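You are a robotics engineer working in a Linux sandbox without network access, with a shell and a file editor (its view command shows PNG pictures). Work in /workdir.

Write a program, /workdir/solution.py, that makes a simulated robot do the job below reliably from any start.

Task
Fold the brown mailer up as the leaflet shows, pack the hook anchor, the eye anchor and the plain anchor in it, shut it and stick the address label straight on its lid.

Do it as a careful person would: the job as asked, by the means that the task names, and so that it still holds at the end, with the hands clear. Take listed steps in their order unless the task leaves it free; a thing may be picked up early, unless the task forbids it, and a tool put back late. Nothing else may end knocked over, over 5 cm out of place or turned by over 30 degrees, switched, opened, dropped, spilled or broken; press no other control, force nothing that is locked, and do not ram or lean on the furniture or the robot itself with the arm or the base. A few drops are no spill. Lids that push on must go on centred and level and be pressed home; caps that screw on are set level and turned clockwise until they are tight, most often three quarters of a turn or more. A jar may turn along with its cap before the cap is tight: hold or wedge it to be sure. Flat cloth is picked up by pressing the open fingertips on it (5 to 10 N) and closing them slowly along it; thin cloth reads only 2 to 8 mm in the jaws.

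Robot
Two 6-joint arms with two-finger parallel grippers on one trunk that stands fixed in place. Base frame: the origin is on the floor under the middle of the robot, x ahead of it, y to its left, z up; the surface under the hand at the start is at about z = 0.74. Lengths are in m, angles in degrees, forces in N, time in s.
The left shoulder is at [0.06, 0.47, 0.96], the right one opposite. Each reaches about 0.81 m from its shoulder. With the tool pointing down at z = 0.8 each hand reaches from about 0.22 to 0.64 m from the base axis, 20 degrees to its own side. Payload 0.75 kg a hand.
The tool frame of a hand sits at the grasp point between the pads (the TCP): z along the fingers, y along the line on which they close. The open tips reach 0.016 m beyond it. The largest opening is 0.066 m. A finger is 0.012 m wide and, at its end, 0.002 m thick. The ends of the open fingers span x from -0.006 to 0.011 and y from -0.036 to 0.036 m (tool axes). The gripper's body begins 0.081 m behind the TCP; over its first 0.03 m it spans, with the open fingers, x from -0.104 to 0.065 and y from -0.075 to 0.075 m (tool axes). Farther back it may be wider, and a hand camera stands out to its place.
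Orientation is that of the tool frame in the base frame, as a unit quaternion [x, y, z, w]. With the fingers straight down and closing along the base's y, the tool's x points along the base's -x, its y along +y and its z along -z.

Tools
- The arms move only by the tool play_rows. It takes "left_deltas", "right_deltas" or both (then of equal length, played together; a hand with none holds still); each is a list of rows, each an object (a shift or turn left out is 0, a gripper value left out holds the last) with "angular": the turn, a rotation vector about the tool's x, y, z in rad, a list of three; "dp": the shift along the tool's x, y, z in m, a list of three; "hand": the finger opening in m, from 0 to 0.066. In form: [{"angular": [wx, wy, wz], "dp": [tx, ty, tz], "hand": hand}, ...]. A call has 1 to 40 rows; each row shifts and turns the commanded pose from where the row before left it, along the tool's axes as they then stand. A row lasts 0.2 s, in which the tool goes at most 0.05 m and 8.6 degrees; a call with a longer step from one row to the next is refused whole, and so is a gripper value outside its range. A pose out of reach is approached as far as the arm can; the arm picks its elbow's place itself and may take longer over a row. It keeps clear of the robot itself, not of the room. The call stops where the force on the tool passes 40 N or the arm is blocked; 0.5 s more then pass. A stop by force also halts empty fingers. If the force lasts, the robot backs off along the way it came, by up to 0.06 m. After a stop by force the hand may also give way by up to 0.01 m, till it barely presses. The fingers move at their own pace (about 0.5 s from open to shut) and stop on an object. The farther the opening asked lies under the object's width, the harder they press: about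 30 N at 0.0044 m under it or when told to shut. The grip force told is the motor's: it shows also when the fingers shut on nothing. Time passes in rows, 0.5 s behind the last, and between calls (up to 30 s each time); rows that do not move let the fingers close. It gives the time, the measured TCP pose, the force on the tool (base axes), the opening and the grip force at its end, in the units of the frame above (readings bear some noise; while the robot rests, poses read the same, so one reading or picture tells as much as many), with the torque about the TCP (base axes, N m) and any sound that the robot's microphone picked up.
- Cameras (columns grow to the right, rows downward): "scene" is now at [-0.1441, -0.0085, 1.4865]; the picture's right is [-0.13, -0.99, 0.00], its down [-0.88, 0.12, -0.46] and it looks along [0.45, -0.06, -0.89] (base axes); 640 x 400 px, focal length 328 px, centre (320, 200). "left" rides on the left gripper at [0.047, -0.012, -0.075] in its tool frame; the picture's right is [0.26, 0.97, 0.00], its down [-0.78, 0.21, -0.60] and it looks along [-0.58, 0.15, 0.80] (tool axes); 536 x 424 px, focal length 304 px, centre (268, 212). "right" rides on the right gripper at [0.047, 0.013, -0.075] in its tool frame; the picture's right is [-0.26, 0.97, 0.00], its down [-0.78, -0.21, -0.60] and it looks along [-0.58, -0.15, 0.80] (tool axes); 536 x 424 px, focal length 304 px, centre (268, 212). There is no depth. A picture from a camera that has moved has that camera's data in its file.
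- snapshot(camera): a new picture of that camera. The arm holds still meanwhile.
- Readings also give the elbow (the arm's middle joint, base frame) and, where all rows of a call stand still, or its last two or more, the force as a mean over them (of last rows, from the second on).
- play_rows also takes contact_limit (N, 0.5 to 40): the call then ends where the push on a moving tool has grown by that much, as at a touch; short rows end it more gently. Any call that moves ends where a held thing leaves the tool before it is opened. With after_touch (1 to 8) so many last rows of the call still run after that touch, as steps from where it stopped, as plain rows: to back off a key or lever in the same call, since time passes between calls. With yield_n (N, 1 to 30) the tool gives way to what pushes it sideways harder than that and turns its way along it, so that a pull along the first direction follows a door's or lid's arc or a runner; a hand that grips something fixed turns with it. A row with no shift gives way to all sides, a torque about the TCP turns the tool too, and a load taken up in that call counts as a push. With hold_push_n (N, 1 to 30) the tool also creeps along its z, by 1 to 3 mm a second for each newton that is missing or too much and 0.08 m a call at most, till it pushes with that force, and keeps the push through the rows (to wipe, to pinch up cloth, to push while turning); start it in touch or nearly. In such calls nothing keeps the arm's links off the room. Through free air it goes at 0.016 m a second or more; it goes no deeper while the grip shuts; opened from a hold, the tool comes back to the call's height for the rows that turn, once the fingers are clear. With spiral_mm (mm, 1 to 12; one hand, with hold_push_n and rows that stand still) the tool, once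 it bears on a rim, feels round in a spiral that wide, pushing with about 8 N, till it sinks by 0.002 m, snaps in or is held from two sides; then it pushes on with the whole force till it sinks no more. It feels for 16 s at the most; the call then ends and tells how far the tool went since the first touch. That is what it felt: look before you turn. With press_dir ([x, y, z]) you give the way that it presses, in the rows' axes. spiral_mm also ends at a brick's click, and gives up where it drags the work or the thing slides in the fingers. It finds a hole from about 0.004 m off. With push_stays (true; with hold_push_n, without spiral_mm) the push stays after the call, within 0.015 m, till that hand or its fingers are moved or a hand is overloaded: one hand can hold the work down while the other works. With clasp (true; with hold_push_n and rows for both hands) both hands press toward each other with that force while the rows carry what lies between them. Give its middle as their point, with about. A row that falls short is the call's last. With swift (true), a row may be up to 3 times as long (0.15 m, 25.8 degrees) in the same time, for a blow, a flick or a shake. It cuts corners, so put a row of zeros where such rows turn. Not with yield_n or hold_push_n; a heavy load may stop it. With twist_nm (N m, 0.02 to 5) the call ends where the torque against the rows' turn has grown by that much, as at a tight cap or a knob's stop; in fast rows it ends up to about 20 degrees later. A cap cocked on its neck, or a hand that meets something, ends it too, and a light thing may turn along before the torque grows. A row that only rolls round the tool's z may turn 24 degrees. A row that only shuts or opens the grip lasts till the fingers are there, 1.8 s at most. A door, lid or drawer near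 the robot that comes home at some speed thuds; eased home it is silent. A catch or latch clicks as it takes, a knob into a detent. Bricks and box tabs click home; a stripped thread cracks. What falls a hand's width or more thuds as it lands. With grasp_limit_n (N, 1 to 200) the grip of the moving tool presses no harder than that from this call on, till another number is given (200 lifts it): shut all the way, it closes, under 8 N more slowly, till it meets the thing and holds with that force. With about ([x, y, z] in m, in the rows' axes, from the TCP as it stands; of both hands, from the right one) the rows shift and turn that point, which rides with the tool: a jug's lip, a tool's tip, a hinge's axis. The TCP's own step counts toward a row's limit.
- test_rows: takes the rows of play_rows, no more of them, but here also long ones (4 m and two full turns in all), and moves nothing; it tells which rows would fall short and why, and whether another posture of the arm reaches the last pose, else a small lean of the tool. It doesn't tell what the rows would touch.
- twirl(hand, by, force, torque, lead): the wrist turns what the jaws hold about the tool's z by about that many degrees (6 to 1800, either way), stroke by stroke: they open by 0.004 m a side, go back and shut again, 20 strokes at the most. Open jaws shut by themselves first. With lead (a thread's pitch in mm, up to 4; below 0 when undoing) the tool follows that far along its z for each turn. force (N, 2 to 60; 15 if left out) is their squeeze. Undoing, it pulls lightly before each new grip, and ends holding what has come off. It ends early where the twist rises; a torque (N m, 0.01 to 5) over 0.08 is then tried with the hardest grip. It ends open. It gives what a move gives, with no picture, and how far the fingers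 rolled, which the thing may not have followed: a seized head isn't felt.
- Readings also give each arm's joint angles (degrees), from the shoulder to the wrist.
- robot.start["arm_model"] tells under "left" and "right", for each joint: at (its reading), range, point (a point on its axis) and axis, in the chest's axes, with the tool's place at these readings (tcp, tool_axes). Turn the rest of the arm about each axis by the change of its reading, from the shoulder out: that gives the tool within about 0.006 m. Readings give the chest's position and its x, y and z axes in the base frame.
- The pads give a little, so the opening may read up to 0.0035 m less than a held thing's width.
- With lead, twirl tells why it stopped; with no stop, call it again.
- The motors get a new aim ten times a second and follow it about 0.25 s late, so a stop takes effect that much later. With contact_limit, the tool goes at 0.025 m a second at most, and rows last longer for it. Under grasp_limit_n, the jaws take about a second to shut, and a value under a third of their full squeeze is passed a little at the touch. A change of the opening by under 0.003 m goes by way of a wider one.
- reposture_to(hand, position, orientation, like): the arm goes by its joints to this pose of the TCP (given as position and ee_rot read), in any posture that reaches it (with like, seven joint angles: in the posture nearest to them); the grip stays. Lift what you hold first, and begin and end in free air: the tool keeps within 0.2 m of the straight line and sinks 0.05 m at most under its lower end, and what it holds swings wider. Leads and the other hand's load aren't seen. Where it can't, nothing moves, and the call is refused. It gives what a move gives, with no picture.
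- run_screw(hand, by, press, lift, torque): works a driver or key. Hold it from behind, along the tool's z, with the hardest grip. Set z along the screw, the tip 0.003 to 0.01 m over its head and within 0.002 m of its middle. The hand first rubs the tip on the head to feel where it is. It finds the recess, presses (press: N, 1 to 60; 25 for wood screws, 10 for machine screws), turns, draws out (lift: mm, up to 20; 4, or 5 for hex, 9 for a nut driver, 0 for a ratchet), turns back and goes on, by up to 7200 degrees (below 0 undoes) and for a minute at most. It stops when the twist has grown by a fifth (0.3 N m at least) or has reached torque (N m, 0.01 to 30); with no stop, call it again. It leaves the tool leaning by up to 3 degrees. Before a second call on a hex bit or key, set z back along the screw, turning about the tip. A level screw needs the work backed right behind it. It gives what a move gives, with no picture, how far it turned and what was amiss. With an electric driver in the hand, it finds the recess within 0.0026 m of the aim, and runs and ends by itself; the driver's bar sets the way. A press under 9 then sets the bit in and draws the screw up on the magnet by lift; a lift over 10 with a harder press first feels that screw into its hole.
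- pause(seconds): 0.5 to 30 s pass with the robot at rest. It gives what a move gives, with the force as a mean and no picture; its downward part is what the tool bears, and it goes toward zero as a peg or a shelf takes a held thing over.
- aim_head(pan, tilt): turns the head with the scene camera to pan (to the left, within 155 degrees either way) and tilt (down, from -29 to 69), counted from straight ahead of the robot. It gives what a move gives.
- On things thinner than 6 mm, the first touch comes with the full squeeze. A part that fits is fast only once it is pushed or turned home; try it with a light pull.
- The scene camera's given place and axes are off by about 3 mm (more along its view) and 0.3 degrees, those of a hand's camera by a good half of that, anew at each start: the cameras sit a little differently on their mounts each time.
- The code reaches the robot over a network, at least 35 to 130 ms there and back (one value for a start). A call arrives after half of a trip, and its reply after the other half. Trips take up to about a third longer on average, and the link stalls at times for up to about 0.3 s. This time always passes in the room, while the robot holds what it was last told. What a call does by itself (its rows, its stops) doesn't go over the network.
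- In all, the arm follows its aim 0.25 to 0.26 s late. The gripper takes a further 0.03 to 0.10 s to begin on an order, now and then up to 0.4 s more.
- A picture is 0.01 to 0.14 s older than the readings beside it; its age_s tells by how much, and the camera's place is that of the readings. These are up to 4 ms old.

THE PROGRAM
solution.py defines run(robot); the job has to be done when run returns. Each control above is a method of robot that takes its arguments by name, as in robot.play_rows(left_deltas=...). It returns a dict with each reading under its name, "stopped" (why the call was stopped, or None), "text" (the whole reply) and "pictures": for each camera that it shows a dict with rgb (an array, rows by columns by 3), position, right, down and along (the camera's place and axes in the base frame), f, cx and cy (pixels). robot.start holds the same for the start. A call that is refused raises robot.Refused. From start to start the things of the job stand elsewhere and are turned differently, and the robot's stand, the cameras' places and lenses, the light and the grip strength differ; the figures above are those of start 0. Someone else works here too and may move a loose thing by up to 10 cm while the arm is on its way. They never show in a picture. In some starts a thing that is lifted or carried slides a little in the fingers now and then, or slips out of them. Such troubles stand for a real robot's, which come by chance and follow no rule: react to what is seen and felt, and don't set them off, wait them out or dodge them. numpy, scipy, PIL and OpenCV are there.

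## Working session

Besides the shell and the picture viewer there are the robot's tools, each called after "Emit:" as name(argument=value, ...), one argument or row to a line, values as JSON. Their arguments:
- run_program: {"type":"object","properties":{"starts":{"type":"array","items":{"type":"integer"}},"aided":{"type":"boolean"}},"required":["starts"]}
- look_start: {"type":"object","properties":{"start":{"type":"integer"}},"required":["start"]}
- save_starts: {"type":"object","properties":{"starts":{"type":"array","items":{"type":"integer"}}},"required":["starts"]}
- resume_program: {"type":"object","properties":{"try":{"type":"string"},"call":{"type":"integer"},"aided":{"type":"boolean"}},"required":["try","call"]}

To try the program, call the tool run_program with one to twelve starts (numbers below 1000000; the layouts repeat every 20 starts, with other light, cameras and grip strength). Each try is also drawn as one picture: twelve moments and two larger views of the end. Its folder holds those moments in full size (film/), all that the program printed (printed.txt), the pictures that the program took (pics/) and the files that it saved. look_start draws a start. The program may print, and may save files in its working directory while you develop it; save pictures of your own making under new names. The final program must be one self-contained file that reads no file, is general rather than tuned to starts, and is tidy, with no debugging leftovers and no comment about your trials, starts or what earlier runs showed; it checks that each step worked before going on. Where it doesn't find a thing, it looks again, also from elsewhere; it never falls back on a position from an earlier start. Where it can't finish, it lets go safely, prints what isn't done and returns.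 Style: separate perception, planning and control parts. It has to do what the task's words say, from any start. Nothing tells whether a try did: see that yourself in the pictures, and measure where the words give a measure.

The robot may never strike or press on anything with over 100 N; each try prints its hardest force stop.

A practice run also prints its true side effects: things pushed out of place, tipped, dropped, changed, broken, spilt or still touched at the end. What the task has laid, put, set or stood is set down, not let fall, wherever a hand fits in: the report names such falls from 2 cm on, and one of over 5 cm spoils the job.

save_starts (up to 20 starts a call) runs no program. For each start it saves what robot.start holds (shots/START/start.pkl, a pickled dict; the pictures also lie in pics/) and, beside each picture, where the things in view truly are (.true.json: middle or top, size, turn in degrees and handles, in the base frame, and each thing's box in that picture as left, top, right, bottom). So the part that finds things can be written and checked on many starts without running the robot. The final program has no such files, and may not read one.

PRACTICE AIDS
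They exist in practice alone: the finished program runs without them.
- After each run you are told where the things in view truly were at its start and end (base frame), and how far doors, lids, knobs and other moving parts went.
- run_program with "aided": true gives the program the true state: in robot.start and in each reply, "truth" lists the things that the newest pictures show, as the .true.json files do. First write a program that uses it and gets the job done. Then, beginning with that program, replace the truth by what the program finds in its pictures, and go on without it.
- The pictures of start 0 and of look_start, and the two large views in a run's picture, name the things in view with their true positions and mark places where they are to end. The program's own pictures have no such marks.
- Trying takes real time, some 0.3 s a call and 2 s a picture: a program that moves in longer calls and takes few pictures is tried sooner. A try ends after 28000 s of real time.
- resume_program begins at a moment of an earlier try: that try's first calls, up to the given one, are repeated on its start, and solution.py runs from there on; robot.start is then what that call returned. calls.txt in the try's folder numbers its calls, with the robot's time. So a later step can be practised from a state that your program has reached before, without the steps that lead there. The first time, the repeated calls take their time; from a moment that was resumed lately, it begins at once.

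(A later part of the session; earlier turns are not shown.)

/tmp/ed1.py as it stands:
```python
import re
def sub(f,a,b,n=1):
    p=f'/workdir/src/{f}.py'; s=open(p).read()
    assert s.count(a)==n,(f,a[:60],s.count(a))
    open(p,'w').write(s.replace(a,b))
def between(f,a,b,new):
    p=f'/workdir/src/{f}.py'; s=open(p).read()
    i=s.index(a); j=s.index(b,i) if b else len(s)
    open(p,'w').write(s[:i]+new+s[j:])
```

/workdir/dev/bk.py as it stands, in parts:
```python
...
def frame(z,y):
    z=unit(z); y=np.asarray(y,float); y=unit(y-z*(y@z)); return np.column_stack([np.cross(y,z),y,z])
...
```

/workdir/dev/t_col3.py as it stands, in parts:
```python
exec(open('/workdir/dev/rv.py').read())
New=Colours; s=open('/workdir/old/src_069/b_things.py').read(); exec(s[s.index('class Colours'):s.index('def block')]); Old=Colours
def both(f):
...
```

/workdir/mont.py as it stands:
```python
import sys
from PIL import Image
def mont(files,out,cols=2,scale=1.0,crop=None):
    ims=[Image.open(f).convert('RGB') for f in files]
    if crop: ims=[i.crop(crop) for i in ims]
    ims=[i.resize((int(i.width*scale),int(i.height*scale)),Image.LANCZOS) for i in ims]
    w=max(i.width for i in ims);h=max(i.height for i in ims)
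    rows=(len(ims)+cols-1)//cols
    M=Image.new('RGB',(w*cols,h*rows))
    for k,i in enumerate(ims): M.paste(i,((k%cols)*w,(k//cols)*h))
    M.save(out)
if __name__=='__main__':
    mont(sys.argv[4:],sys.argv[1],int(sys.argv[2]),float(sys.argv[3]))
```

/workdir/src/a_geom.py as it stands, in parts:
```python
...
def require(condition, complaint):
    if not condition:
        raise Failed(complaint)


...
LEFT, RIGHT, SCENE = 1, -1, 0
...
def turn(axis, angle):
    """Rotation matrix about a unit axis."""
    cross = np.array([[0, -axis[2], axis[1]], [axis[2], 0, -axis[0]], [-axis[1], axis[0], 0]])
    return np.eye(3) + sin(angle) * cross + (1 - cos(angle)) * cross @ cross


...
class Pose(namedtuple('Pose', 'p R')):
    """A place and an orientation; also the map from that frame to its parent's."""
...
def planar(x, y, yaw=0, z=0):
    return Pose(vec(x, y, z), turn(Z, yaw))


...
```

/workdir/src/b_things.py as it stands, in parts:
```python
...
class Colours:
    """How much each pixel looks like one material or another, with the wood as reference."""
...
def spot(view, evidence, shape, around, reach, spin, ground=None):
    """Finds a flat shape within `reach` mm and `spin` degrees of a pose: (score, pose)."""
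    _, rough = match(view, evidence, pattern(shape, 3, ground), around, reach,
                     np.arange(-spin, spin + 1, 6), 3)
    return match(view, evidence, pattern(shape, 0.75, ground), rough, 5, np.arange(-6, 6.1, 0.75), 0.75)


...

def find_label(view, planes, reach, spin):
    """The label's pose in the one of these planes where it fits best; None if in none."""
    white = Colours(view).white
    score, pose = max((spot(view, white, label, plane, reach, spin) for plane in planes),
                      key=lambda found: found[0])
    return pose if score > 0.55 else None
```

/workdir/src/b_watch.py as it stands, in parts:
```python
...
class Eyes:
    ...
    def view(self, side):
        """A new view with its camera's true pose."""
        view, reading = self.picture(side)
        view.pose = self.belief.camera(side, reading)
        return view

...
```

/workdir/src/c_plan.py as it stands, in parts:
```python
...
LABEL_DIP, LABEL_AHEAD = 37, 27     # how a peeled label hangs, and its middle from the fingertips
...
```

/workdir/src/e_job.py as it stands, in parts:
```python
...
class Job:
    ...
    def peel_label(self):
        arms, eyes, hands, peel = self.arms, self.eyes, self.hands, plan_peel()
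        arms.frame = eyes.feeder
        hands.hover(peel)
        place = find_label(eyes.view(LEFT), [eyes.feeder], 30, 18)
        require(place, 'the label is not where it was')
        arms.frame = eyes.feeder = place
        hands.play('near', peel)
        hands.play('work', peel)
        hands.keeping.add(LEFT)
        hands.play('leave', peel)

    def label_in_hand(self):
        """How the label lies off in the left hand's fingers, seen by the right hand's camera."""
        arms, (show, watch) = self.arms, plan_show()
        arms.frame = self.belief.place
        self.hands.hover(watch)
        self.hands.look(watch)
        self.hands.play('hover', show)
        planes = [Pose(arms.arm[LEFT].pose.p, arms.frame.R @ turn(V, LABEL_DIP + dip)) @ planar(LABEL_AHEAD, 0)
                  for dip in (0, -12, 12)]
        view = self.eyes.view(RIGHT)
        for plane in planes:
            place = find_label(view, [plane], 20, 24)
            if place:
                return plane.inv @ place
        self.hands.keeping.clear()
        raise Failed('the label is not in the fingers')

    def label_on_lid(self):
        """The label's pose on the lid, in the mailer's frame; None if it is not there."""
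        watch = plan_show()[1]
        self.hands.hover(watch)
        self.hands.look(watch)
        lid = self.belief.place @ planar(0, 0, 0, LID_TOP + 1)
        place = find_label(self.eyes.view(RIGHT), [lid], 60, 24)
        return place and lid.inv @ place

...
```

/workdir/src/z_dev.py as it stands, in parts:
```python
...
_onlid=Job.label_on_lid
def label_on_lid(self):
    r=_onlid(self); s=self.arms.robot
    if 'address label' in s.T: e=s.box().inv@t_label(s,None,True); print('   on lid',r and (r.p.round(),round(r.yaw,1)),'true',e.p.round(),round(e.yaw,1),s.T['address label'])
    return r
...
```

View /workdir/v/a.png

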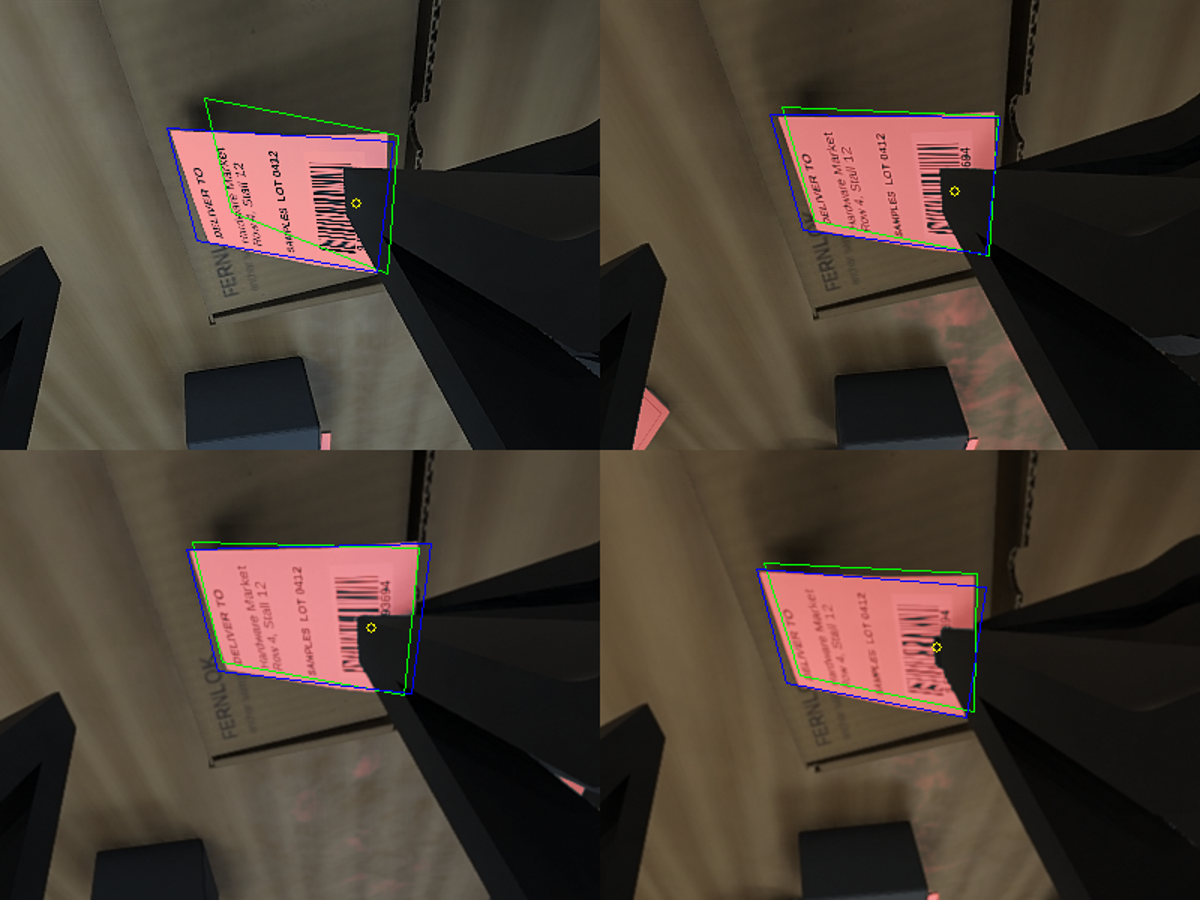

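```bash
cd /workdir; python3 - <<'E'
exec(open('/tmp/ed1.py').read())
between('b_things','def find_label(',None,'''def find_label(view, plane, reach, spin):
    """The label's pose in the plane of a pose, and near it; None if it is not there."""
    score, pose = spot(view, Colours(view).white, label, plane, reach, spin)
    return pose if score > 0.45 else None
''')
sub('e_job',"find_label(eyes.view(LEFT), [eyes.feeder], 30, 18)","find_label(eyes.view(LEFT), eyes.feeder, 30, 18)")
sub('e_job',"find_label(self.eyes.view(RIGHT), [lid], 60, 24)","find_label(self.eyes.view(RIGHT), lid, 60, 24)")
between('e_job',"        planes = [Pose(arms.arm[LEFT].pose.p","    def label_on_lid",'''        plane = Pose(arms.arm[LEFT].pose.p, arms.frame.R @ turn(V, LABEL_DIP)) @ planar(LABEL_AHEAD, 0)
        place = find_label(self.eyes.view(RIGHT), plane, 20, 24)
        if not place:
            self.hands.keeping.clear()
        require(place, 'the label is not in the fingers')
        return plane.inv @ place

''')
E
grep -v '^ *$' runs/069_start213/printed.txt | sed -n '/fold the ears in on the right/,$p' | cut -c1-200 | head -70; echo; grep -v '^ *$' runs/069_start410/printed.txt | cut -c1-200 | head -50
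```

```text
## 74 fold the ears in on the right t=194
78 search ok 0.81/138 err(3.4,-0.7,1.6,-0.7) at(349,30,0) lbe-3/-8 1s
81 left ok 0.68/82 err(2.6,-1.2,1.9,-0.4) at(349,30,0) lbe-3/-8
82 right ok 0.72/67 err(2.7,-1.3,1.8,-0.3) at(349,30,0) lbe-3/-8
84   work fold_ears:2183 l(-16,158,4) e(2.6,3.6,1.0) F(2,1,12) w0.0 r(32,-113,2) e(2.8,-1.5,-0.6) F(-0,-2,5) w0.2 box(15,23,8) tilt0
89 search ok 0.77/131 err(5.1,-1.1,1.8,0.3) at(366,51,8) lbe-3/-8 6s
92 right ok 0.73/81 err(4.8,-1.2,1.9,0.1) at(366,51,8) B83/82
95   work fold_ears:2184 r(-7,-185,18) e(-0.6,-3.4,-3.3) F(-2,-11,24) w57.6 Ri=30 box(-2,1,-1) tilt0
97 right ok 0.71/82 err(3.2,-1.3,1.9,-0.2) at(367,54,8) Ri6/12
99 right ok 0.76/90 err(3.4,-1.0,2.0,-0.3) at(367,54,8) Ri7/12
102   work fold_ears:2184 r(-6,-185,17) e(-0.5,-3.9,-4.2) F(4,-4,22) w53.4 Ri=47 box(-2,-0,-1) tilt0
104 right ok 0.73/79 err(1.9,-0.5,2.0,-0.0) at(370,57,7) Ri16/23
106 left ok 0.64/100 err(2.4,-0.6,2.0,0.1) at(370,57,7)
108   work fold_ears:2185 l(-13,41,5) e(-0.1,-1.4,-0.1) F(-0,-5,13) w0.0 box(-2,2,-0) tilt0
112 right ok 0.72/148 err(2.0,-0.5,2.1,0.0) at(370,58,7) lbe-3/-8
115   work fold_ears:2193 r(32,-59,16) e(1.1,-0.6,-0.4) F(-5,-7,6) w0.0 rbe=148 box(-2,0,-0) tilt0
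118 right ok 0.73/162 err(3.0,-0.1,2.1,-0.1) at(370,58,7) B78/78 lbe-3/-8 rbe92
121   work fold_ears:2193 r(-27,-64,11) e(2.2,-4.3,-4.5) F(9,6,-6) w0.0 rfe=145 box(-3,1,0) tilt0
124 right ok 0.72/153 err(3.8,-0.9,2.1,-0.1) at(369,59,7) rfe88 lbe-3/-8
## 125 roll the side on the right t=347
129 search ok 0.84/131 err(2.9,-1.4,2.1,-0.1) at(370,58,7) lbe-4/-8 1s
131 left ok 0.74/96 err(2.9,-1.1,2.0,-0.1) at(370,58,7) lbe-4/-8
133   work roll_side:2217 l(-17,42,4) e(-3.7,-0.5,-0.9) F(-3,-1,17) w0.0 box(-3,1,0) tilt0
137   work roll_side:2220 r(92,-195,114) e(1.9,-5.4,-5.7) F(13,4,-4) w0.0 box(-3,1,0) tilt0
139 right ok 0.75/113 err(2.8,-1.0,2.1,0.0) at(370,58,7) B86/87 lbe-4/-8
142   work roll_side:2225 r(-7,-75,123) e(1.0,-3.2,-2.2) F(-6,-7,1) w65.8 Ro=66~ box(-3,1,-0) tilt0
147 right ok 0.81/79 err(4.0,1.3,2.0,-0.3) at(370,58,7) lbe-4/-8 Ro35 Ri25/24
149   work roll_side:2234 r(-13,-98,19) e(-4.8,-2.9,-10.8) F(-4,-4,-3) w8.7 box(-6,-3,-1) tilt1
150   work roll_side:2234 r(-13,-99,17) e(-4.6,-3.8,-13.3) F(-11,-14,1) w9.0 box(-6,-3,-1) tilt0
152   work roll_side:2234 r(-12,-99,22) e(-3.6,-3.5,-11.0) F(-11,-14,9) w8.8 box(-6,-3,-1) tilt0
154   work roll_side:2234 r(-10,-98,25) e(-1.9,-3.4,-7.9) F(-5,-10,17) w8.7 box(-5,-2,-1) tilt0
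   clicks 0
158 right ok 0.77/154 err(3.1,0.9,1.9,0.1) at(369,56,6) B87/86 Ro51 Ri68/69
Trying to roll the side on the right: the side did not lock.
166 search ok 0.84/114 err(4.1,-0.7,1.9,-0.1) at(369,56,6) 1s
168 left ok 0.86/115 err(3.6,-0.8,2.0,-0.1) at(369,56,6)
170   work roll_side:2217 l(-12,42,4) e(1.0,0.4,-0.8) F(0,-4,11) w0.2 box(-4,1,0) tilt0
174   work roll_side:2220 r(91,-196,116) e(0.7,-6.3,-3.7) F(12,4,-4) w0.0 box(-3,2,0) tilt0
178 right ok 0.73/69 err(3.8,0.2,1.9,0.0) at(369,57,6) B87/87
Trying to roll the side on the right: a pose is out of the right arm's reach.
186 search ok 0.84/113 err(4.2,-0.6,1.9,-0.0) at(369,57,6) 1s
188 left ok 0.82/114 err(4.0,-1.2,2.0,0.1) at(369,57,6)
190   work roll_side:2217 l(-11,45,4) e(1.6,2.7,-0.5) F(-3,1,15) w0.0 box(-4,1,-0) tilt0
194   work roll_side:2220 r(91,-193,113) e(1.1,-3.1,-6.5) F(12,5,-5) w0.0 box(-5,0,-1) tilt0
198 right ok 0.75/74 err(3.1,1.4,1.9,0.5) at(368,56,5)
Trying to roll the side on the right: a pose is out of the right arm's reach.
206 search ok 0.82/112 err(3.6,-1.6,1.9,0.1) at(368,56,5) 1s
208 left ok 0.83/117 err(3.6,-1.8,2.0,0.2) at(368,56,5)
210   work roll_side:2217 l(-15,42,5) e(-1.6,0.3,-0.3) F(-0,-1,14) w0.1 box(-4,1,-0) tilt0
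214   work roll_side:2220 r(95,-193,114) e(5.3,-2.9,-6.2) F(12,5,-4) w0.1 box(-3,2,1) tilt0
218 right ok 0.74/71 err(3.4,1.5,2.0,-0.3) at(369,56,6)
Trying to roll the side on the right: a pose is out of the right arm's reach.
END 225 step 4/19 t=688 ['roll the side on the right x4 FAILED']

## 0 gauge the arms t=0
3 search ok 0.80/137 err(3.2,3.8,-0.0,0.1) at(461,-1,-145) 11s
5 left ok 0.69/125 err(2.1,5.7,0.4,0.1) at(461,-1,-145)
6 right ok 0.68/142 err(0.6,6.2,0.6,0.2) at(461,-1,-145)
8 left ok 0.71/138 err(0.2,5.3,0.8,0.1) at(461,-1,-145)
9 right ok 0.61/131 err(0.7,4.9,0.0,-0.1) at(461,-1,-145)
11 left ok 0.66/112 err(0.3,5.0,-0.1,-0.2) at(461,-1,-145)
12 right ok 0.68/157 err(0.4,5.2,-0.2,-0.2) at(461,-1,-145)
## 12 raise the front wall t=30
14 search ok 0.80/137 err(0.5,5.2,-0.2,-0.0) at(461,-1,-145) 1s
16 left ok 0.78/56 err(0.2,5.7,-0.1,-0.3) at(461,-1,-145)
17 right ok 0.70/93 err(1.2,5.6,-0.2,-0.4) at(461,-1,-145)
18   near raise_wall:2151 l(-86,-120,13) e(-4.1,-0.1,-1.7) F(-0,1,3) w0.0 r(81,123,13) e(-0.9,3.0,-2.5) F(-2,-0,3) w0.1
19   work raise_wall:2151 l(86,-211,4) e(8.8,1.9,1.1) F(3,2,8) w0.0 r(182,58,3) e(-4.8,1.6,0.4) F(0,1,5) w0.1 box(116,-76,14) tilt0
22 search ok 0.54/127 err(1.6,4.6,-0.2,0.2) at(325,-10,-132) 6s
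24 left ok 0.66/62 err(2.0,4.8,-0.2,0.2) at(325,-10,-132)
25 right ok 0.66/74 err(2.2,4.7,0.2,0.2) at(325,-10,-132)
  !! 27 stopped in row 28 (right hand): the force on the tool passed its limit at 40 N (the readings are from after the stop); the command []
27   work raise_wall:2151 l(-108,-59,6) e(0.0,0.0,0.0) F(-1,-10,3) w0.0 r(72,147,0) e(0.0,0.0,0.0) F(-12,2,-1) w0.2 box(-13,-79,14) tilt0
Trying to raise the front wall: a hand was stopped on its way.
37 search NO 0.50/114 err(31.9,73.7,0.2,-13.8) at(277,48,-118) 6s
39 search NO 0.46/128 err(31.9,73.7,0.2,-13.8) at(277,48,-118) 6s
41 search NO 0.27/135 err(31.9,73.7,0.2,-13.8) at(277,48,-118) 5s
43 search NO 0.27/145 err(31.9,73.7,0.2,-13.8) at(277,48,-118) 5s
Trying to raise the front wall: the mailer, the tray or the label is not to be seen.
46 search NO 0.50/115 err(31.9,73.7,0.2,-13.8) at(277,48,-118) 6s
48 search NO 0.48/127 err(31.9,73.7,0.2,-13.8) at(277,48,-118) 5s
50 search NO 0.27/113 err(31.9,73.7,0.2,-13.8) at(277,48,-118) 5s
52 search NO 0.27/134 err(31.9,73.7,0.2,-13.8) at(277,48,-118) 6s
Trying to raise the front wall: the mailer, the tray or the label is not to be seen.
55 search NO 0.27/135 err(31.9,73.7,0.2,-13.8) at(277,48,-118) 5s
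57 search NO 0.49/128 err(31.9,73.7,0.2,-13.8) at(277,48,-118) 5s
59 search NO 0.28/114 err(31.9,73.7,0.2,-13.8) at(277,48,-118) 6s
61 search NO 0.27/144 err(31.9,73.7,0.2,-13.8) at(277,48,-118) 6s
Trying to raise the front wall: the mailer, the tray or the label is not to be seen.
END 62 step 1/19 t=180 ['raise the front wall x1 FAILED']
```

```bash
cd /workdir; grep -A3 -E '^(14[89]|15[0-6]) ' runs/069_start213/trace.txt | cut -c1-260; grep -hE "work roll_side:2234|clicks" runs/069_start{200,203,214,218,401,405}/printed.txt | cut -c1-130; ls runs/069_start213/film runs/069_start410/film | tr '\n' ' '; python3 mont.py v/a.png 2 1 runs/069_start410/pics/$(ls runs/069_start410/pics | grep scene.png | sed -n 2p) runs/069_start410/pics/$(ls runs/069_start410/pics | grep scene.png | sed -n 4p) runs/069_start410/pics/$(ls runs/069_start410/pics | grep scene.png | sed -n 5p) runs/069_start213/pics/$(ls runs/069_start213/pics | grep right.png | tail -1)
```

```text
148 play_rows t=412
   l [-17.7  39.3   4.1] e[-3.5 -0.4 -0.9] F[-1.  -1.  17.7] w0.0 q[  46.   34.  108.   38.   25. -164.] c-q[-0.4  1.1  0.8 -0.9  0.1  0. ] b[-0.  -0.7 -0.6  0.5  0.1 -0.6]
   r [ -17.5 -209.3   41.5] e[-0.8  0.3  0.1] F[-8.4 -5.1  4. ] w52.0 q[  35.   28.  109.   38.   37. -163.] c-q[ 0.3 -0.1 -1.5  0.1  0.3 -0.1] b[ 0.1 -0.9 -0.3  0.4 -0.2 -0.3]
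    F=86 B=87 Lid=1~ T=0~ lfe=-11 rfe=87 lbe=-8 rbe=90~ Lo=0 Ro=36 Lt=0 Rt=2 Li=0~ Ri=25 lw=0~ rw=2~ | brown [370.  58. 741.] -83.0  | hook  [ 396. -319.  755.] -90.0 8 | eye a [ 461. -319.  755.] -90.0 8 | plain [ 527. -300.  756.] -90.0 5 | addre [460. 323. 
149 play_rows t=420
   l [-19.   38.1   5.3] e[-4.7 -1.6  0.2] F[-2.3 -0.7 19.6] w0.0 q[  46.   34.  108.   38.   25. -164.] c-q[-0.6  1.2  0.8 -0.9  0.   0.1] b[-0.  -0.7 -0.6  0.5  0.1 -0.6]
   r [-12.8 -97.9  19.2] e[ -4.8  -2.9 -10.8] F[-4.5 -3.7 -3.4] w8.7 q[  53.   47.   73.    4.   59. -136.] c-q[ 0.1 -2.3 -1.6  0.1  0.4 -0. ] b[-0.  -0.7 -0.7  0.1  0.3  0.1]
    F=86 B=87 Lid=1~ T=0~ lfe=-11 rfe=90 lbe=-8 rbe=90 Lo=1 Ro=90 Lt=0~ Rt=56 Li=0~ Ri=123 lw=0~ rw=2~ | brown [368.  56. 743.] -84.0 1 | hook  [ 396. -319.  755.] -90.0 8 | eye a [ 461. -319.  755.] -90.0 8 | plain [ 527. -300.  756.] -90.0 5 | addre [460. 32
150 play_rows t=423
   l [-18.6  38.2   4.6] e[-4.4 -1.4 -0.5] F[-2.3 -1.3 16.5] w0.0 q[  46.   34.  108.   38.   25. -164.] c-q[-0.6  1.1  0.8 -0.9  0.1  0.1] b[-0.  -0.7 -0.6  0.5  0.1 -0.6]
   r [-12.6 -98.8  16.7] e[ -4.6  -3.8 -13.3] F[-11.1 -13.6   0.8] w9.0 q[  56.   54.   59.   -4.   74. -130.] c-q[ 0.5 -0.7 -1.1 -0.6  0.6  0.1] b[-0.  -0.7 -0.7  0.1  0.3  0.1]
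    F=87 B=87 Lid=1~ T=0~ lfe=-11 rfe=90 lbe=-8 rbe=90 Lo=1 Ro=90 Lt=0~ Rt=60 Li=0~ Ri=120 lw=0~ rw=2~ | brown [368.  56. 742.] -84.0  | hook  [ 396. -319.  755.] -90.0 8 | eye a [ 461. -319.  755.] -90.0 8 | plain [ 527. -300.  756.] -90.0 5 | addre [460. 323
151 play_rows t=424
   l [-18.7  38.4   4.4] e[-4.5 -1.3 -0.6] F[-1.7 -2.  16.5] w0.0 q[  46.   34.  108.   38.   25. -164.] c-q[-0.6  1.1  0.8 -0.9  0.1  0.1] b[-0.  -0.7 -0.6  0.5  0.1 -0.6]
   r [-12.4 -95.4  22.3] e[ -4.4  -0.4 -10.7] F[10.  12.8 -5.8] w16.0 q[  53.   46.   73.    5.   58. -137.] c-q[-0.7 -2.6  0.   0.1  0.  -0.4] b[-0.  -0.7 -0.7  0.1  0.3  0.1]
    F=87 B=87 Lid=1~ T=0~ lfe=-11 rfe=90 lbe=-8~ rbe=90 Lo=1 Ro=90 Lt=0~ Rt=49 Li=0~ Ri=120 lw=0~ rw=1 | brown [368.  56. 741.] -84.0  | hook  [ 396. -319.  755.] -90.0 8 | eye a [ 461. -319.  755.] -90.0 8 | plain [ 527. -300.  756.] -90.0 5 | addre [460. 323
152 play_rows t=428
   l [-18.4  38.5   4.3] e[-4.2 -1.1 -0.7] F[-0.5 -2.5 16.7] w0.0 q[  46.   34.  108.   38.   25. -164.] c-q[-0.6  1.1  0.8 -0.9  0.1  0.1] b[-0.  -0.7 -0.6  0.5  0.1 -0.6]
   r [-11.6 -98.5  22. ] e[ -3.6  -3.5 -11. ] F[-10.5 -14.3   9.2] w8.8 q[  56.   54.   59.   -4.   75. -129.] c-q[ 0.6 -0.  -0.2  0.2 -0.2 -0. ] b[-0.  -0.7 -0.7  0.1  0.3  0.1]
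    F=87 B=87 Lid=1~ T=0~ lfe=-11 rfe=90 lbe=-8~ rbe=90 Lo=1 Ro=90 Lt=0~ Rt=60 Li=0~ Ri=120 lw=0~ rw=1 | brown [368.  56. 741.] -84.0  | hook  [ 396. -319.  755.] -90.0 8 | eye a [ 461. -319.  755.] -90.0 8 | plain [ 527. -300.  756.] -90.0 5 | addre [460. 323
153 play_rows t=430
   l [-18.3  38.5   4.4] e[-4.1 -1.1 -0.6] F[-0.7 -2.2 16.8] w0.0 q[  46.   34.  108.   38.   25. -164.] c-q[-0.6  1.1  0.8 -0.9  0.1  0.1] b[-0.  -0.7 -0.6  0.5  0.1 -0.6]
   r [-10.7 -96.4  25.7] e[-2.7 -1.4 -7.3] F[ 7.5 12.  -4.3] w15.4 q[  53.   46.   73.    5.   58. -137.] c-q[-0.5 -2.2  0.   0.3 -0.2 -0.4] b[-0.  -0.7 -0.7  0.1  0.3  0.1]
    F=87 B=87 Lid=1~ T=0~ lfe=-11 rfe=90 lbe=-8~ rbe=90 Lo=1 Ro=90 Lt=0~ Rt=50 Li=0~ Ri=121 lw=0~ rw=1 | brown [368.  56. 741.] -84.0  | hook  [ 396. -319.  755.] -90.0 8 | eye a [ 461. -319.  755.] -90.0 8 | plain [ 527. -300.  756.] -90.0 5 | addre [460. 323
154 play_rows t=433
   l [-18.1  38.7   4.3] e[-3.8 -1.  -0.7] F[-1.8 -1.5 17.4] w0.0 q[  46.   34.  108.   38.   25. -164.] c-q[-0.5  1.1  0.8 -0.9  0.1  0.1] b[-0.  -0.7 -0.6  0.5  0.1 -0.6]
   r [ -9.9 -98.4  25.1] e[-1.9 -3.4 -7.9] F[ -4.6 -10.   17.3] w8.7 q[  55.   53.   59.   -3.   74. -130.] c-q[ 0.9  1.4 -0.5  0.3  0.3  0.2] b[-0.  -0.7 -0.7  0.1  0.3  0.1]
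    F=87 B=87 Lid=1~ T=0~ lfe=-11 rfe=90 lbe=-8~ rbe=90 Lo=1 Ro=90 Lt=0~ Rt=60 Li=0~ Ri=119 lw=0~ rw=1 | brown [369.  57. 741.] -84.0  | hook  [ 396. -319.  755.] -90.0 8 | eye a [ 461. -319.  755.] -90.0 8 | plain [ 527. -300.  756.] -90.0 5 | addre [460. 323
155 play_rows t=436
   l [-18.2  38.7   4.3] e[-3.9 -0.9 -0.7] F[-2.  -1.3 17.9] w0.0 q[  46.   34.  108.   38.   25. -164.] c-q[-0.5  1.1  0.8 -0.9  0.1  0.1] b[-0.  -0.7 -0.6  0.5  0.1 -0.6]
   r [-11.7 -96.4  25.3] e[-3.7 -1.4 -7.7] F[ 8.9 10.8 -4. ] w13.1 q[  53.   46.   74.    5.   58. -137.] c-q[-0.5 -2.  -0.4  0.1  0.1 -0.3] b[-0.  -0.7 -0.7  0.1  0.3  0.1]
    F=87 B=87 Lid=1~ T=0~ lfe=-11 rfe=90 lbe=-8~ rbe=90 Lo=1 Ro=90 Lt=0~ Rt=51 Li=0~ Ri=122 lw=0~ rw=1 | brown [369.  57. 741.] -84.0  | hook  [ 396. -319.  755.] -90.0 8 | eye a [ 461. -319.  755.] -90.0 8 | plain [ 527. -300.  756.] -90.0 5 | addre [460. 323
156 play_rows t=441
   l [-18.2  38.7   4.4] e[-3.9 -0.9 -0.6] F[-1.3 -1.1 17. ] w0.0 q[  46.   34.  108.   38.   25. -164.] c-q[-0.5  1.1  0.8 -0.9  0.1  0.1] b[-0.  -0.7 -0.6  0.5  0.1 -0.6]
   r [  -0.6 -177.7  135.2] e[-0.6 -2.7 -4.8] F[11.2  7.2 -3. ] w65.9 q[ 40.  24.  92.  20.  56. -67.] c-q[-0.3 -1.9 -0.1  0.1  0.1  0.6] b[-0.  -0.7 -0.7  0.1  0.3  0.1]
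    F=86 B=87 Lid=1 T=0~ lfe=-11 rfe=90~ lbe=-8 rbe=90~ Lo=1 Ro=90~ Lt=0 Rt=32 Li=0~ Ri=69 lw=0~ rw=1 | brown [369.  57. 741.] -84.0  | hook  [ 396. -319.  755.] -90.0 8 | eye a [ 461. -319.  755.] -90.0 8 | plain [ 527. -300.  756.] -90.0 5 | addre [460. 323.
164   work roll_side:2234 r(-11,-97,21) e(-3.1,-1.6,-8.5) F(-0,-1,-10) w8.7 box(-5,-1,-1) tilt1
165   work roll_side:2234 r(-13,-98,19) e(-4.6,-3.2,-11.2) F(-7,-13,1) w9.4 box(-7,-2,-2) tilt0
   clicks 2
236   work roll_side:2234 l(-14,92,25) e(-6.2,-2.6,-4.8) F(-4,0,-2) w8.9 box(-7,0,2) tilt0
237   work roll_side:2234 l(-14,93,24) e(-6.2,-1.8,-5.9) F(-11,14,3) w9.3 box(-8,-1,2) tilt0
   clicks 2
158   work roll_side:2234 r(-11,-96,27) e(-2.7,-0.6,-2.8) F(-1,-0,-3) w8.8 box(-0,-2,-1) tilt1
159   work roll_side:2234 r(-11,-96,24) e(-3.2,-1.5,-6.0) F(-6,-8,3) w9.6 box(-0,-2,-1) tilt0
   clicks 2
229   work roll_side:2234 l(-12,97,23) e(-4.0,2.3,-7.3) F(-10,8,-6) w8.9 box(-2,3,1) tilt1
230   work roll_side:2234 l(-13,98,20) e(-4.8,3.2,-10.1) F(-12,10,4) w9.5 box(-2,3,1) tilt0
   clicks 2
161   work roll_side:2234 r(-11,-96,26) e(-2.8,-0.8,-4.5) F(-2,-4,-6) w8.8 box(1,-3,-1) tilt1
162   work roll_side:2234 r(-14,-97,21) e(-5.7,-2.0,-8.8) F(-9,-11,2) w9.5 box(-0,-4,-2) tilt0
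   clicks 2
239   work roll_side:2234 l(-14,96,20) e(-5.9,0.9,-10.1) F(-9,11,-3) w9.0 box(-2,2,1) tilt1
240   work roll_side:2234 l(-16,96,16) e(-8.0,1.3,-13.7) F(-13,18,3) w9.3 box(-2,2,1) tilt0
   clicks 2
142   work roll_side:2234 r(-12,-96,24) e(-3.6,-0.7,-6.3) F(-4,-2,-8) w8.8 box(-2,1,-1) tilt1
143   work roll_side:2234 r(-13,-96,21) e(-4.5,-1.4,-8.9) F(-10,-12,3) w9.5 box(-3,1,-1) tilt0
   clicks 2
213   work roll_side:2234 l(-14,96,24) e(-5.8,0.7,-6.3) F(-6,7,-8) w8.9 box(-3,4,2) tilt1
214   work roll_side:2234 l(-15,97,19) e(-7.4,2.1,-10.5) F(-9,15,3) w9.4 box(-3,5,2) tilt0
   clicks 2
161   work roll_side:2234 r(-11,-96,24) e(-3.4,-0.9,-6.0) F(1,1,-9) w8.7 box(4,-0,-1) tilt0
162   work roll_side:2234 r(-12,-97,23) e(-4.4,-1.5,-7.1) F(-6,-9,1) w9.3 box(4,-1,-1) tilt0
   clicks 2
236   work roll_side:2234 l(-11,96,24) e(-2.9,0.7,-6.3) F(2,-3,-8) w8.9 box(3,4,1) tilt1
237   work roll_side:2234 l(-13,98,19) e(-4.9,2.9,-11.5) F(-6,16,1) w9.2 box(2,5,2) tilt0
   clicks 2
159   work roll_side:2234 r(-11,-96,24) e(-2.8,-1.0,-6.3) F(0,0,-2) w8.9 box(-1,-2,-1) tilt1
160   work roll_side:2234 r(-13,-97,20) e(-5.1,-2.4,-10.3) F(-7,-11,2) w9.8 box(-2,-2,-1) tilt0
   clicks 2
238   work roll_side:2234 l(-13,96,22) e(-5.2,0.5,-8.0) F(-7,9,-5) w9.3 box(-2,3,0) tilt1
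239   work roll_side:2234 l(-15,96,19) e(-6.9,1.5,-10.9) F(-10,17,2) w9.5 box(-2,4,1) tilt0
   clicks 2
runs/069_start213/film: 00_0s.png 01_30s.png 02_59s.png 03_95s.png 04_114s.png 05_186s.png 06_229s.png 07_317s.png 08_408s.png 09_534s.png 10_611s.png 11_688s.png  runs/069_start410/film: 00_0s.png 01_25s.png 02_41s.png 03_56s.png 04_83s.png 05_99s.png 06_107s.png 07_121s.png 08_129s.png 09_142s.png 10_158s.png 11_180s.png 
```

View /workdir/v/a.png

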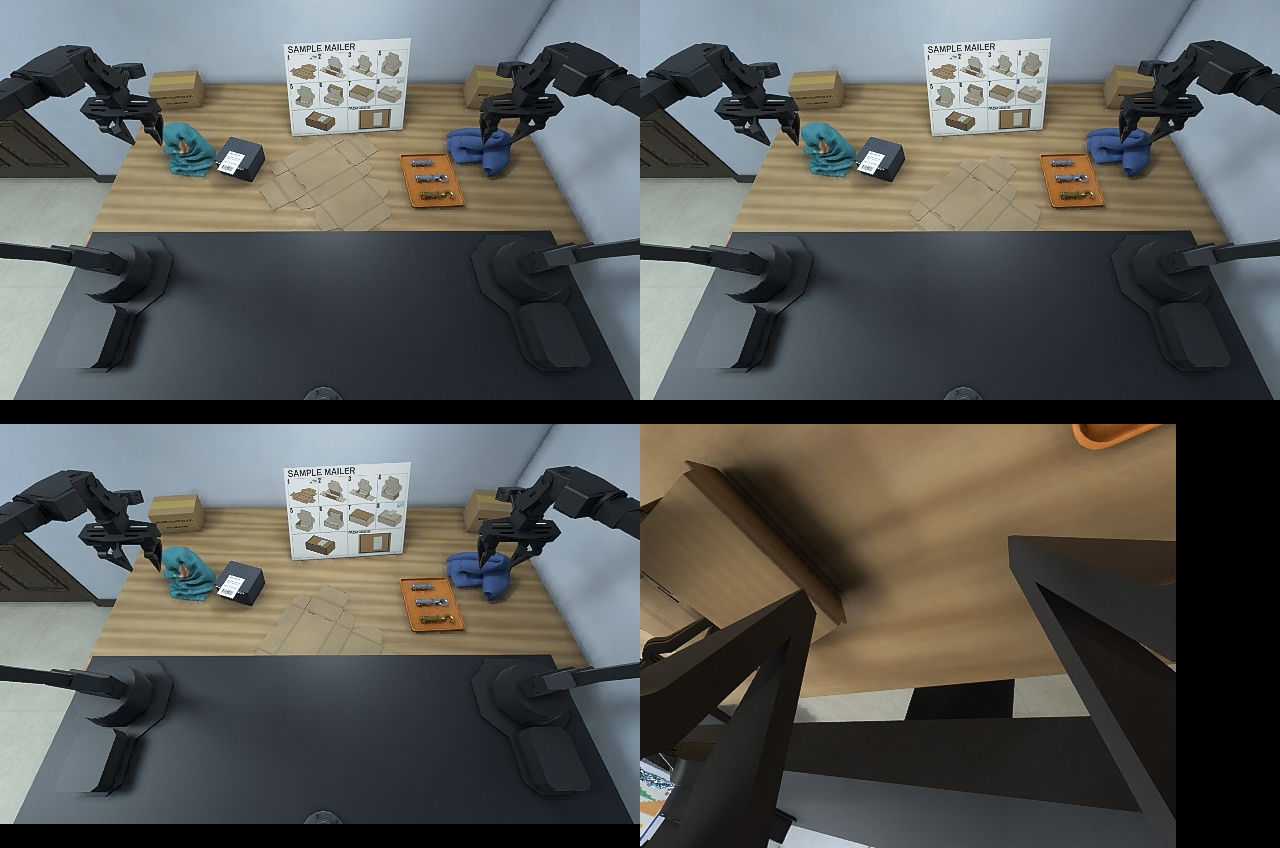

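```bash
cd /workdir; grep -A3 -E '^(2[3-8]) ' runs/069_start410/trace.txt | cut -c1-200; grep -E "^(2[6-9])" runs/069_start410/calls.txt | cut -c1-300; grep -v '^ *$' runs/064_start110/printed.txt | cut -c1-170 | sed -n 9,32p; python3 mont.py v/a.png 2 1 runs/069_start410/film/0[2-5]*.png; python3 -c "
from PIL import Image; print(Image.open('/workdir/v/a.png').size)"
```

```text
23 play_rows t=69
   l [-80.6  38.5  93.7] e[ 4.4 -1.5  0.7] F[ -3.4 -18.1   0.2] w65.5 q[52. 53. 46. -1. 83. 55.] c-q[ 0.1  0.3 -2.1 -0.2  0.6  0.2] b[ 0.3 -0.7 -0.8 -0.3 -0.   0.5]
   r [172.5 109.   94.9] e[-2.5 -1.   1.9] F[8.3 0.8 0.8] w65.8 q[ 46.  11. 119.   3.  50.  46.] c-q[ 0.4 -0.1 -1.2 -0.   0.1  0.6] b[ 0.3 -0.9 -0.8 -0.   0.1  0.1]
    F=0 B=-0 Lid=0 T=0~ lfe=0 rfe=-0 lbe=0 rbe=0~ Lo=0 Ro=0~ Lt=-0 Rt=-0~ Li=-0 Ri=-0~ lw=0 rw=0~ | brown [325. -10. 742.] 138.0  | hook  [ 344. -371.  755.] -88.0 8 | eye a [ 409. -369.  755.] -88.0 
26 play_rows t=72
   l [-83.9  39.1  15.2] e[ 1.1 -0.9  0.2] F[0.4 2.1 3.2] w0.0 q[51. 59. 49. -1. 74. 55.] c-q[-0.2  0.3 -0.9  0.1 -0.  -0.2] b[-0.1 -0.4 -1.3 -0.1  0.3 -0. ]
   r [174.8 109.6  14.3] e[-0.2 -0.4 -0.7] F[-3.3 -1.3  3. ] w0.1 q[ 46.  23. 121.   4.  37.  46.] c-q[-0.2 -0.3 -0.   0.   0.   0.2] b[ 0.1 -0.7 -0.7  0.2  0.2  0.2]
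    F=0 B=-0 Lid=0 T=0~ lfe=0 rfe=-0 lbe=0 rbe=0~ Lo=0 Ro=0~ Lt=-0 Rt=-0~ Li=-0 Ri=-0~ lw=0 rw=0~ | brown [325. -10. 742.] 138.0  | hook  [ 344. -371.  755.] -88.0 8 | eye a [ 409. -369.  755.] -88.0 
27 play_rows t=78
   l [-108.1  -58.7    6. ] e[-29.9  63.7   3. ] F[ -0.5 -10.2   3.2] w0.0 q[51. 41. 88. -1. 53. 55.] c-q[ 5.3 -7.4 15.3 -0.1 -9.   4.7] b[-0.2 -0.4 -1.4 -0.1  0.2 -0.2]
   r [ 72.2 146.6   0.4] e[131.3   0.5  -2.6] F[-12.2   1.7  -1.3] w0.2 q[42. 39. 93.  3. 50. 42.] c-q[  1.3  24.1 -49.6   0.   24.2   1.3] b[ 0.1 -0.9 -0.6 -0.1  0.2  0.2]
    F=0 B=-0 Lid=0~ T=0~ lfe=0 rfe=0 lbe=0 rbe=0~ Lo=0 Ro=0 Lt=0 Rt=-0~ Li=0 Ri=-0~ lw=0 rw=0~ | brown [277.  48. 742.] 152.0  | hook  [ 344. -371.  755.] -88.0 8 | eye a [ 409. -369.  755.] -88.0 8 |
28 play_rows t=79
   l [355.9 104.6 746.2] e[ 0.6 -0.4  0.1] F[-4.4  4.3  2.3] w23.8 q[51. 41. 88. -1. 53. 54.] c-q[-0.2 -0.4 -1.3 -0.   0.2 -0.2] b[-0.2 -0.4 -1.4 -0.1  0.2 -0.2]
   r [ 388.  -166.6  740.6] e[-0.3 -0.3  0. ] F[ 8.7  6.9 -1.7] w0.1 q[42. 38. 93.  3. 50. 42.] c-q[ 0.1 -0.8 -0.8 -0.1  0.3  0.2] b[ 0.1 -0.9 -0.6 -0.1  0.2  0.2]
    F=0 B=-0 Lid=0~ T=0~ lfe=0 rfe=0 lbe=0 rbe=0~ Lo=0 Ro=0 Lt=0 Rt=-0~ Li=0 Ri=-0~ lw=0 rw=0~ | brown [277.  48. 742.] 152.0  | hook  [ 344. -371.  755.] -88.0 8 | eye a [ 409. -369.  755.] -88.0 8 |
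26 71.7 s play_rows
27 78.1 s play_rows
28 79.3 s play_rows
29 80.5 s play_rows
12 right ok 0.70/161 err(-1.4,3.7,-0.2,0.1) at(461,-1,-145)
## 12 raise the front wall t=23
14 search ok 0.79/124 err(-1.5,3.5,-0.3,0.1) at(461,-1,-145) 2s
16 left ok 0.79/55 err(-1.6,4.3,-0.0,-0.2) at(461,-1,-145)
17 right ok 0.73/94 err(-0.9,4.4,-0.2,-0.3) at(461,-1,-145)
19   work raise_wall:2091 l(64,-235,4) e(2.0,1.6,1.2) F(2,2,4) w0.1 r(169,37,4) e(-1.7,4.2,0.8) F(-1,1,3) w0.0
22 search ok 0.64/105 err(-0.9,4.1,-0.2,-0.4) at(333,14,-134) 2s
24 left ok 0.75/47 err(-0.5,3.9,-0.2,-0.3) at(333,14,-134)
25 right ok 0.70/95 err(-0.6,4.1,-0.1,-0.3) at(333,14,-134)
27   work raise_wall:2091 l(-29,-116,4) e(6.2,-1.8,1.5) F(2,-5,9) w0.1 r(9,115,4) e(-2.0,2.4,0.6) F(3,0,6) w0.1
30 search ok 0.63/97 err(1.5,3.3,-0.1,0.5) at(310,32,-107) 4s
32 left ok 0.71/79 err(1.6,3.9,-0.1,0.6) at(310,32,-107)
33 right ok 0.72/81 err(1.2,3.7,-0.0,0.4) at(310,32,-107)
36   work raise_wall:2091 l(-119,-52,4) e(4.6,-2.6,1.2) F(1,-5,7) w0.0 r(35,166,4) e(-0.7,4.9,0.9) F(1,1,10) w0.0
39 search ok 0.65/115 err(4.3,0.1,-0.1,0.2) at(302,32,-46) 4s
41 left ok 0.69/99 err(3.8,0.4,-0.1,0.1) at(302,32,-46)
42 right ok 0.76/111 err(3.7,0.5,-0.2,0.2) at(302,32,-46)
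44   work raise_wall:2091 l(-63,84,4) e(-2.2,-8.3,1.2) F(-5,-3,2) w0.0 r(199,-2,4) e(10.5,3.7,0.6) F(2,-0,8) w0.3
47 search ok 0.77/124 err(3.9,-2.5,-0.2,0.4) at(347,6,-5) 4s
49 right ok 0.75/147 err(3.4,-2.4,-0.3,0.3) at(347,6,-5)
52   work raise_wall:2093 r(-77,-111,18) e(3.0,2.6,1.2) F(-3,-13,21) w60.2 rfe=36
54 right ok 0.72/145 err(3.0,-2.2,-0.4,-0.1) at(348,5,-5) rfe12/16
57 left ok 0.72/124 err(1.9,-1.1,-0.7,0.1) at(348,5,-5)
59   work raise_wall:2099 l(26,31,5) e(0.6,0.5,-0.3) F(1,-5,18) w0.0
(1280, 800)
```

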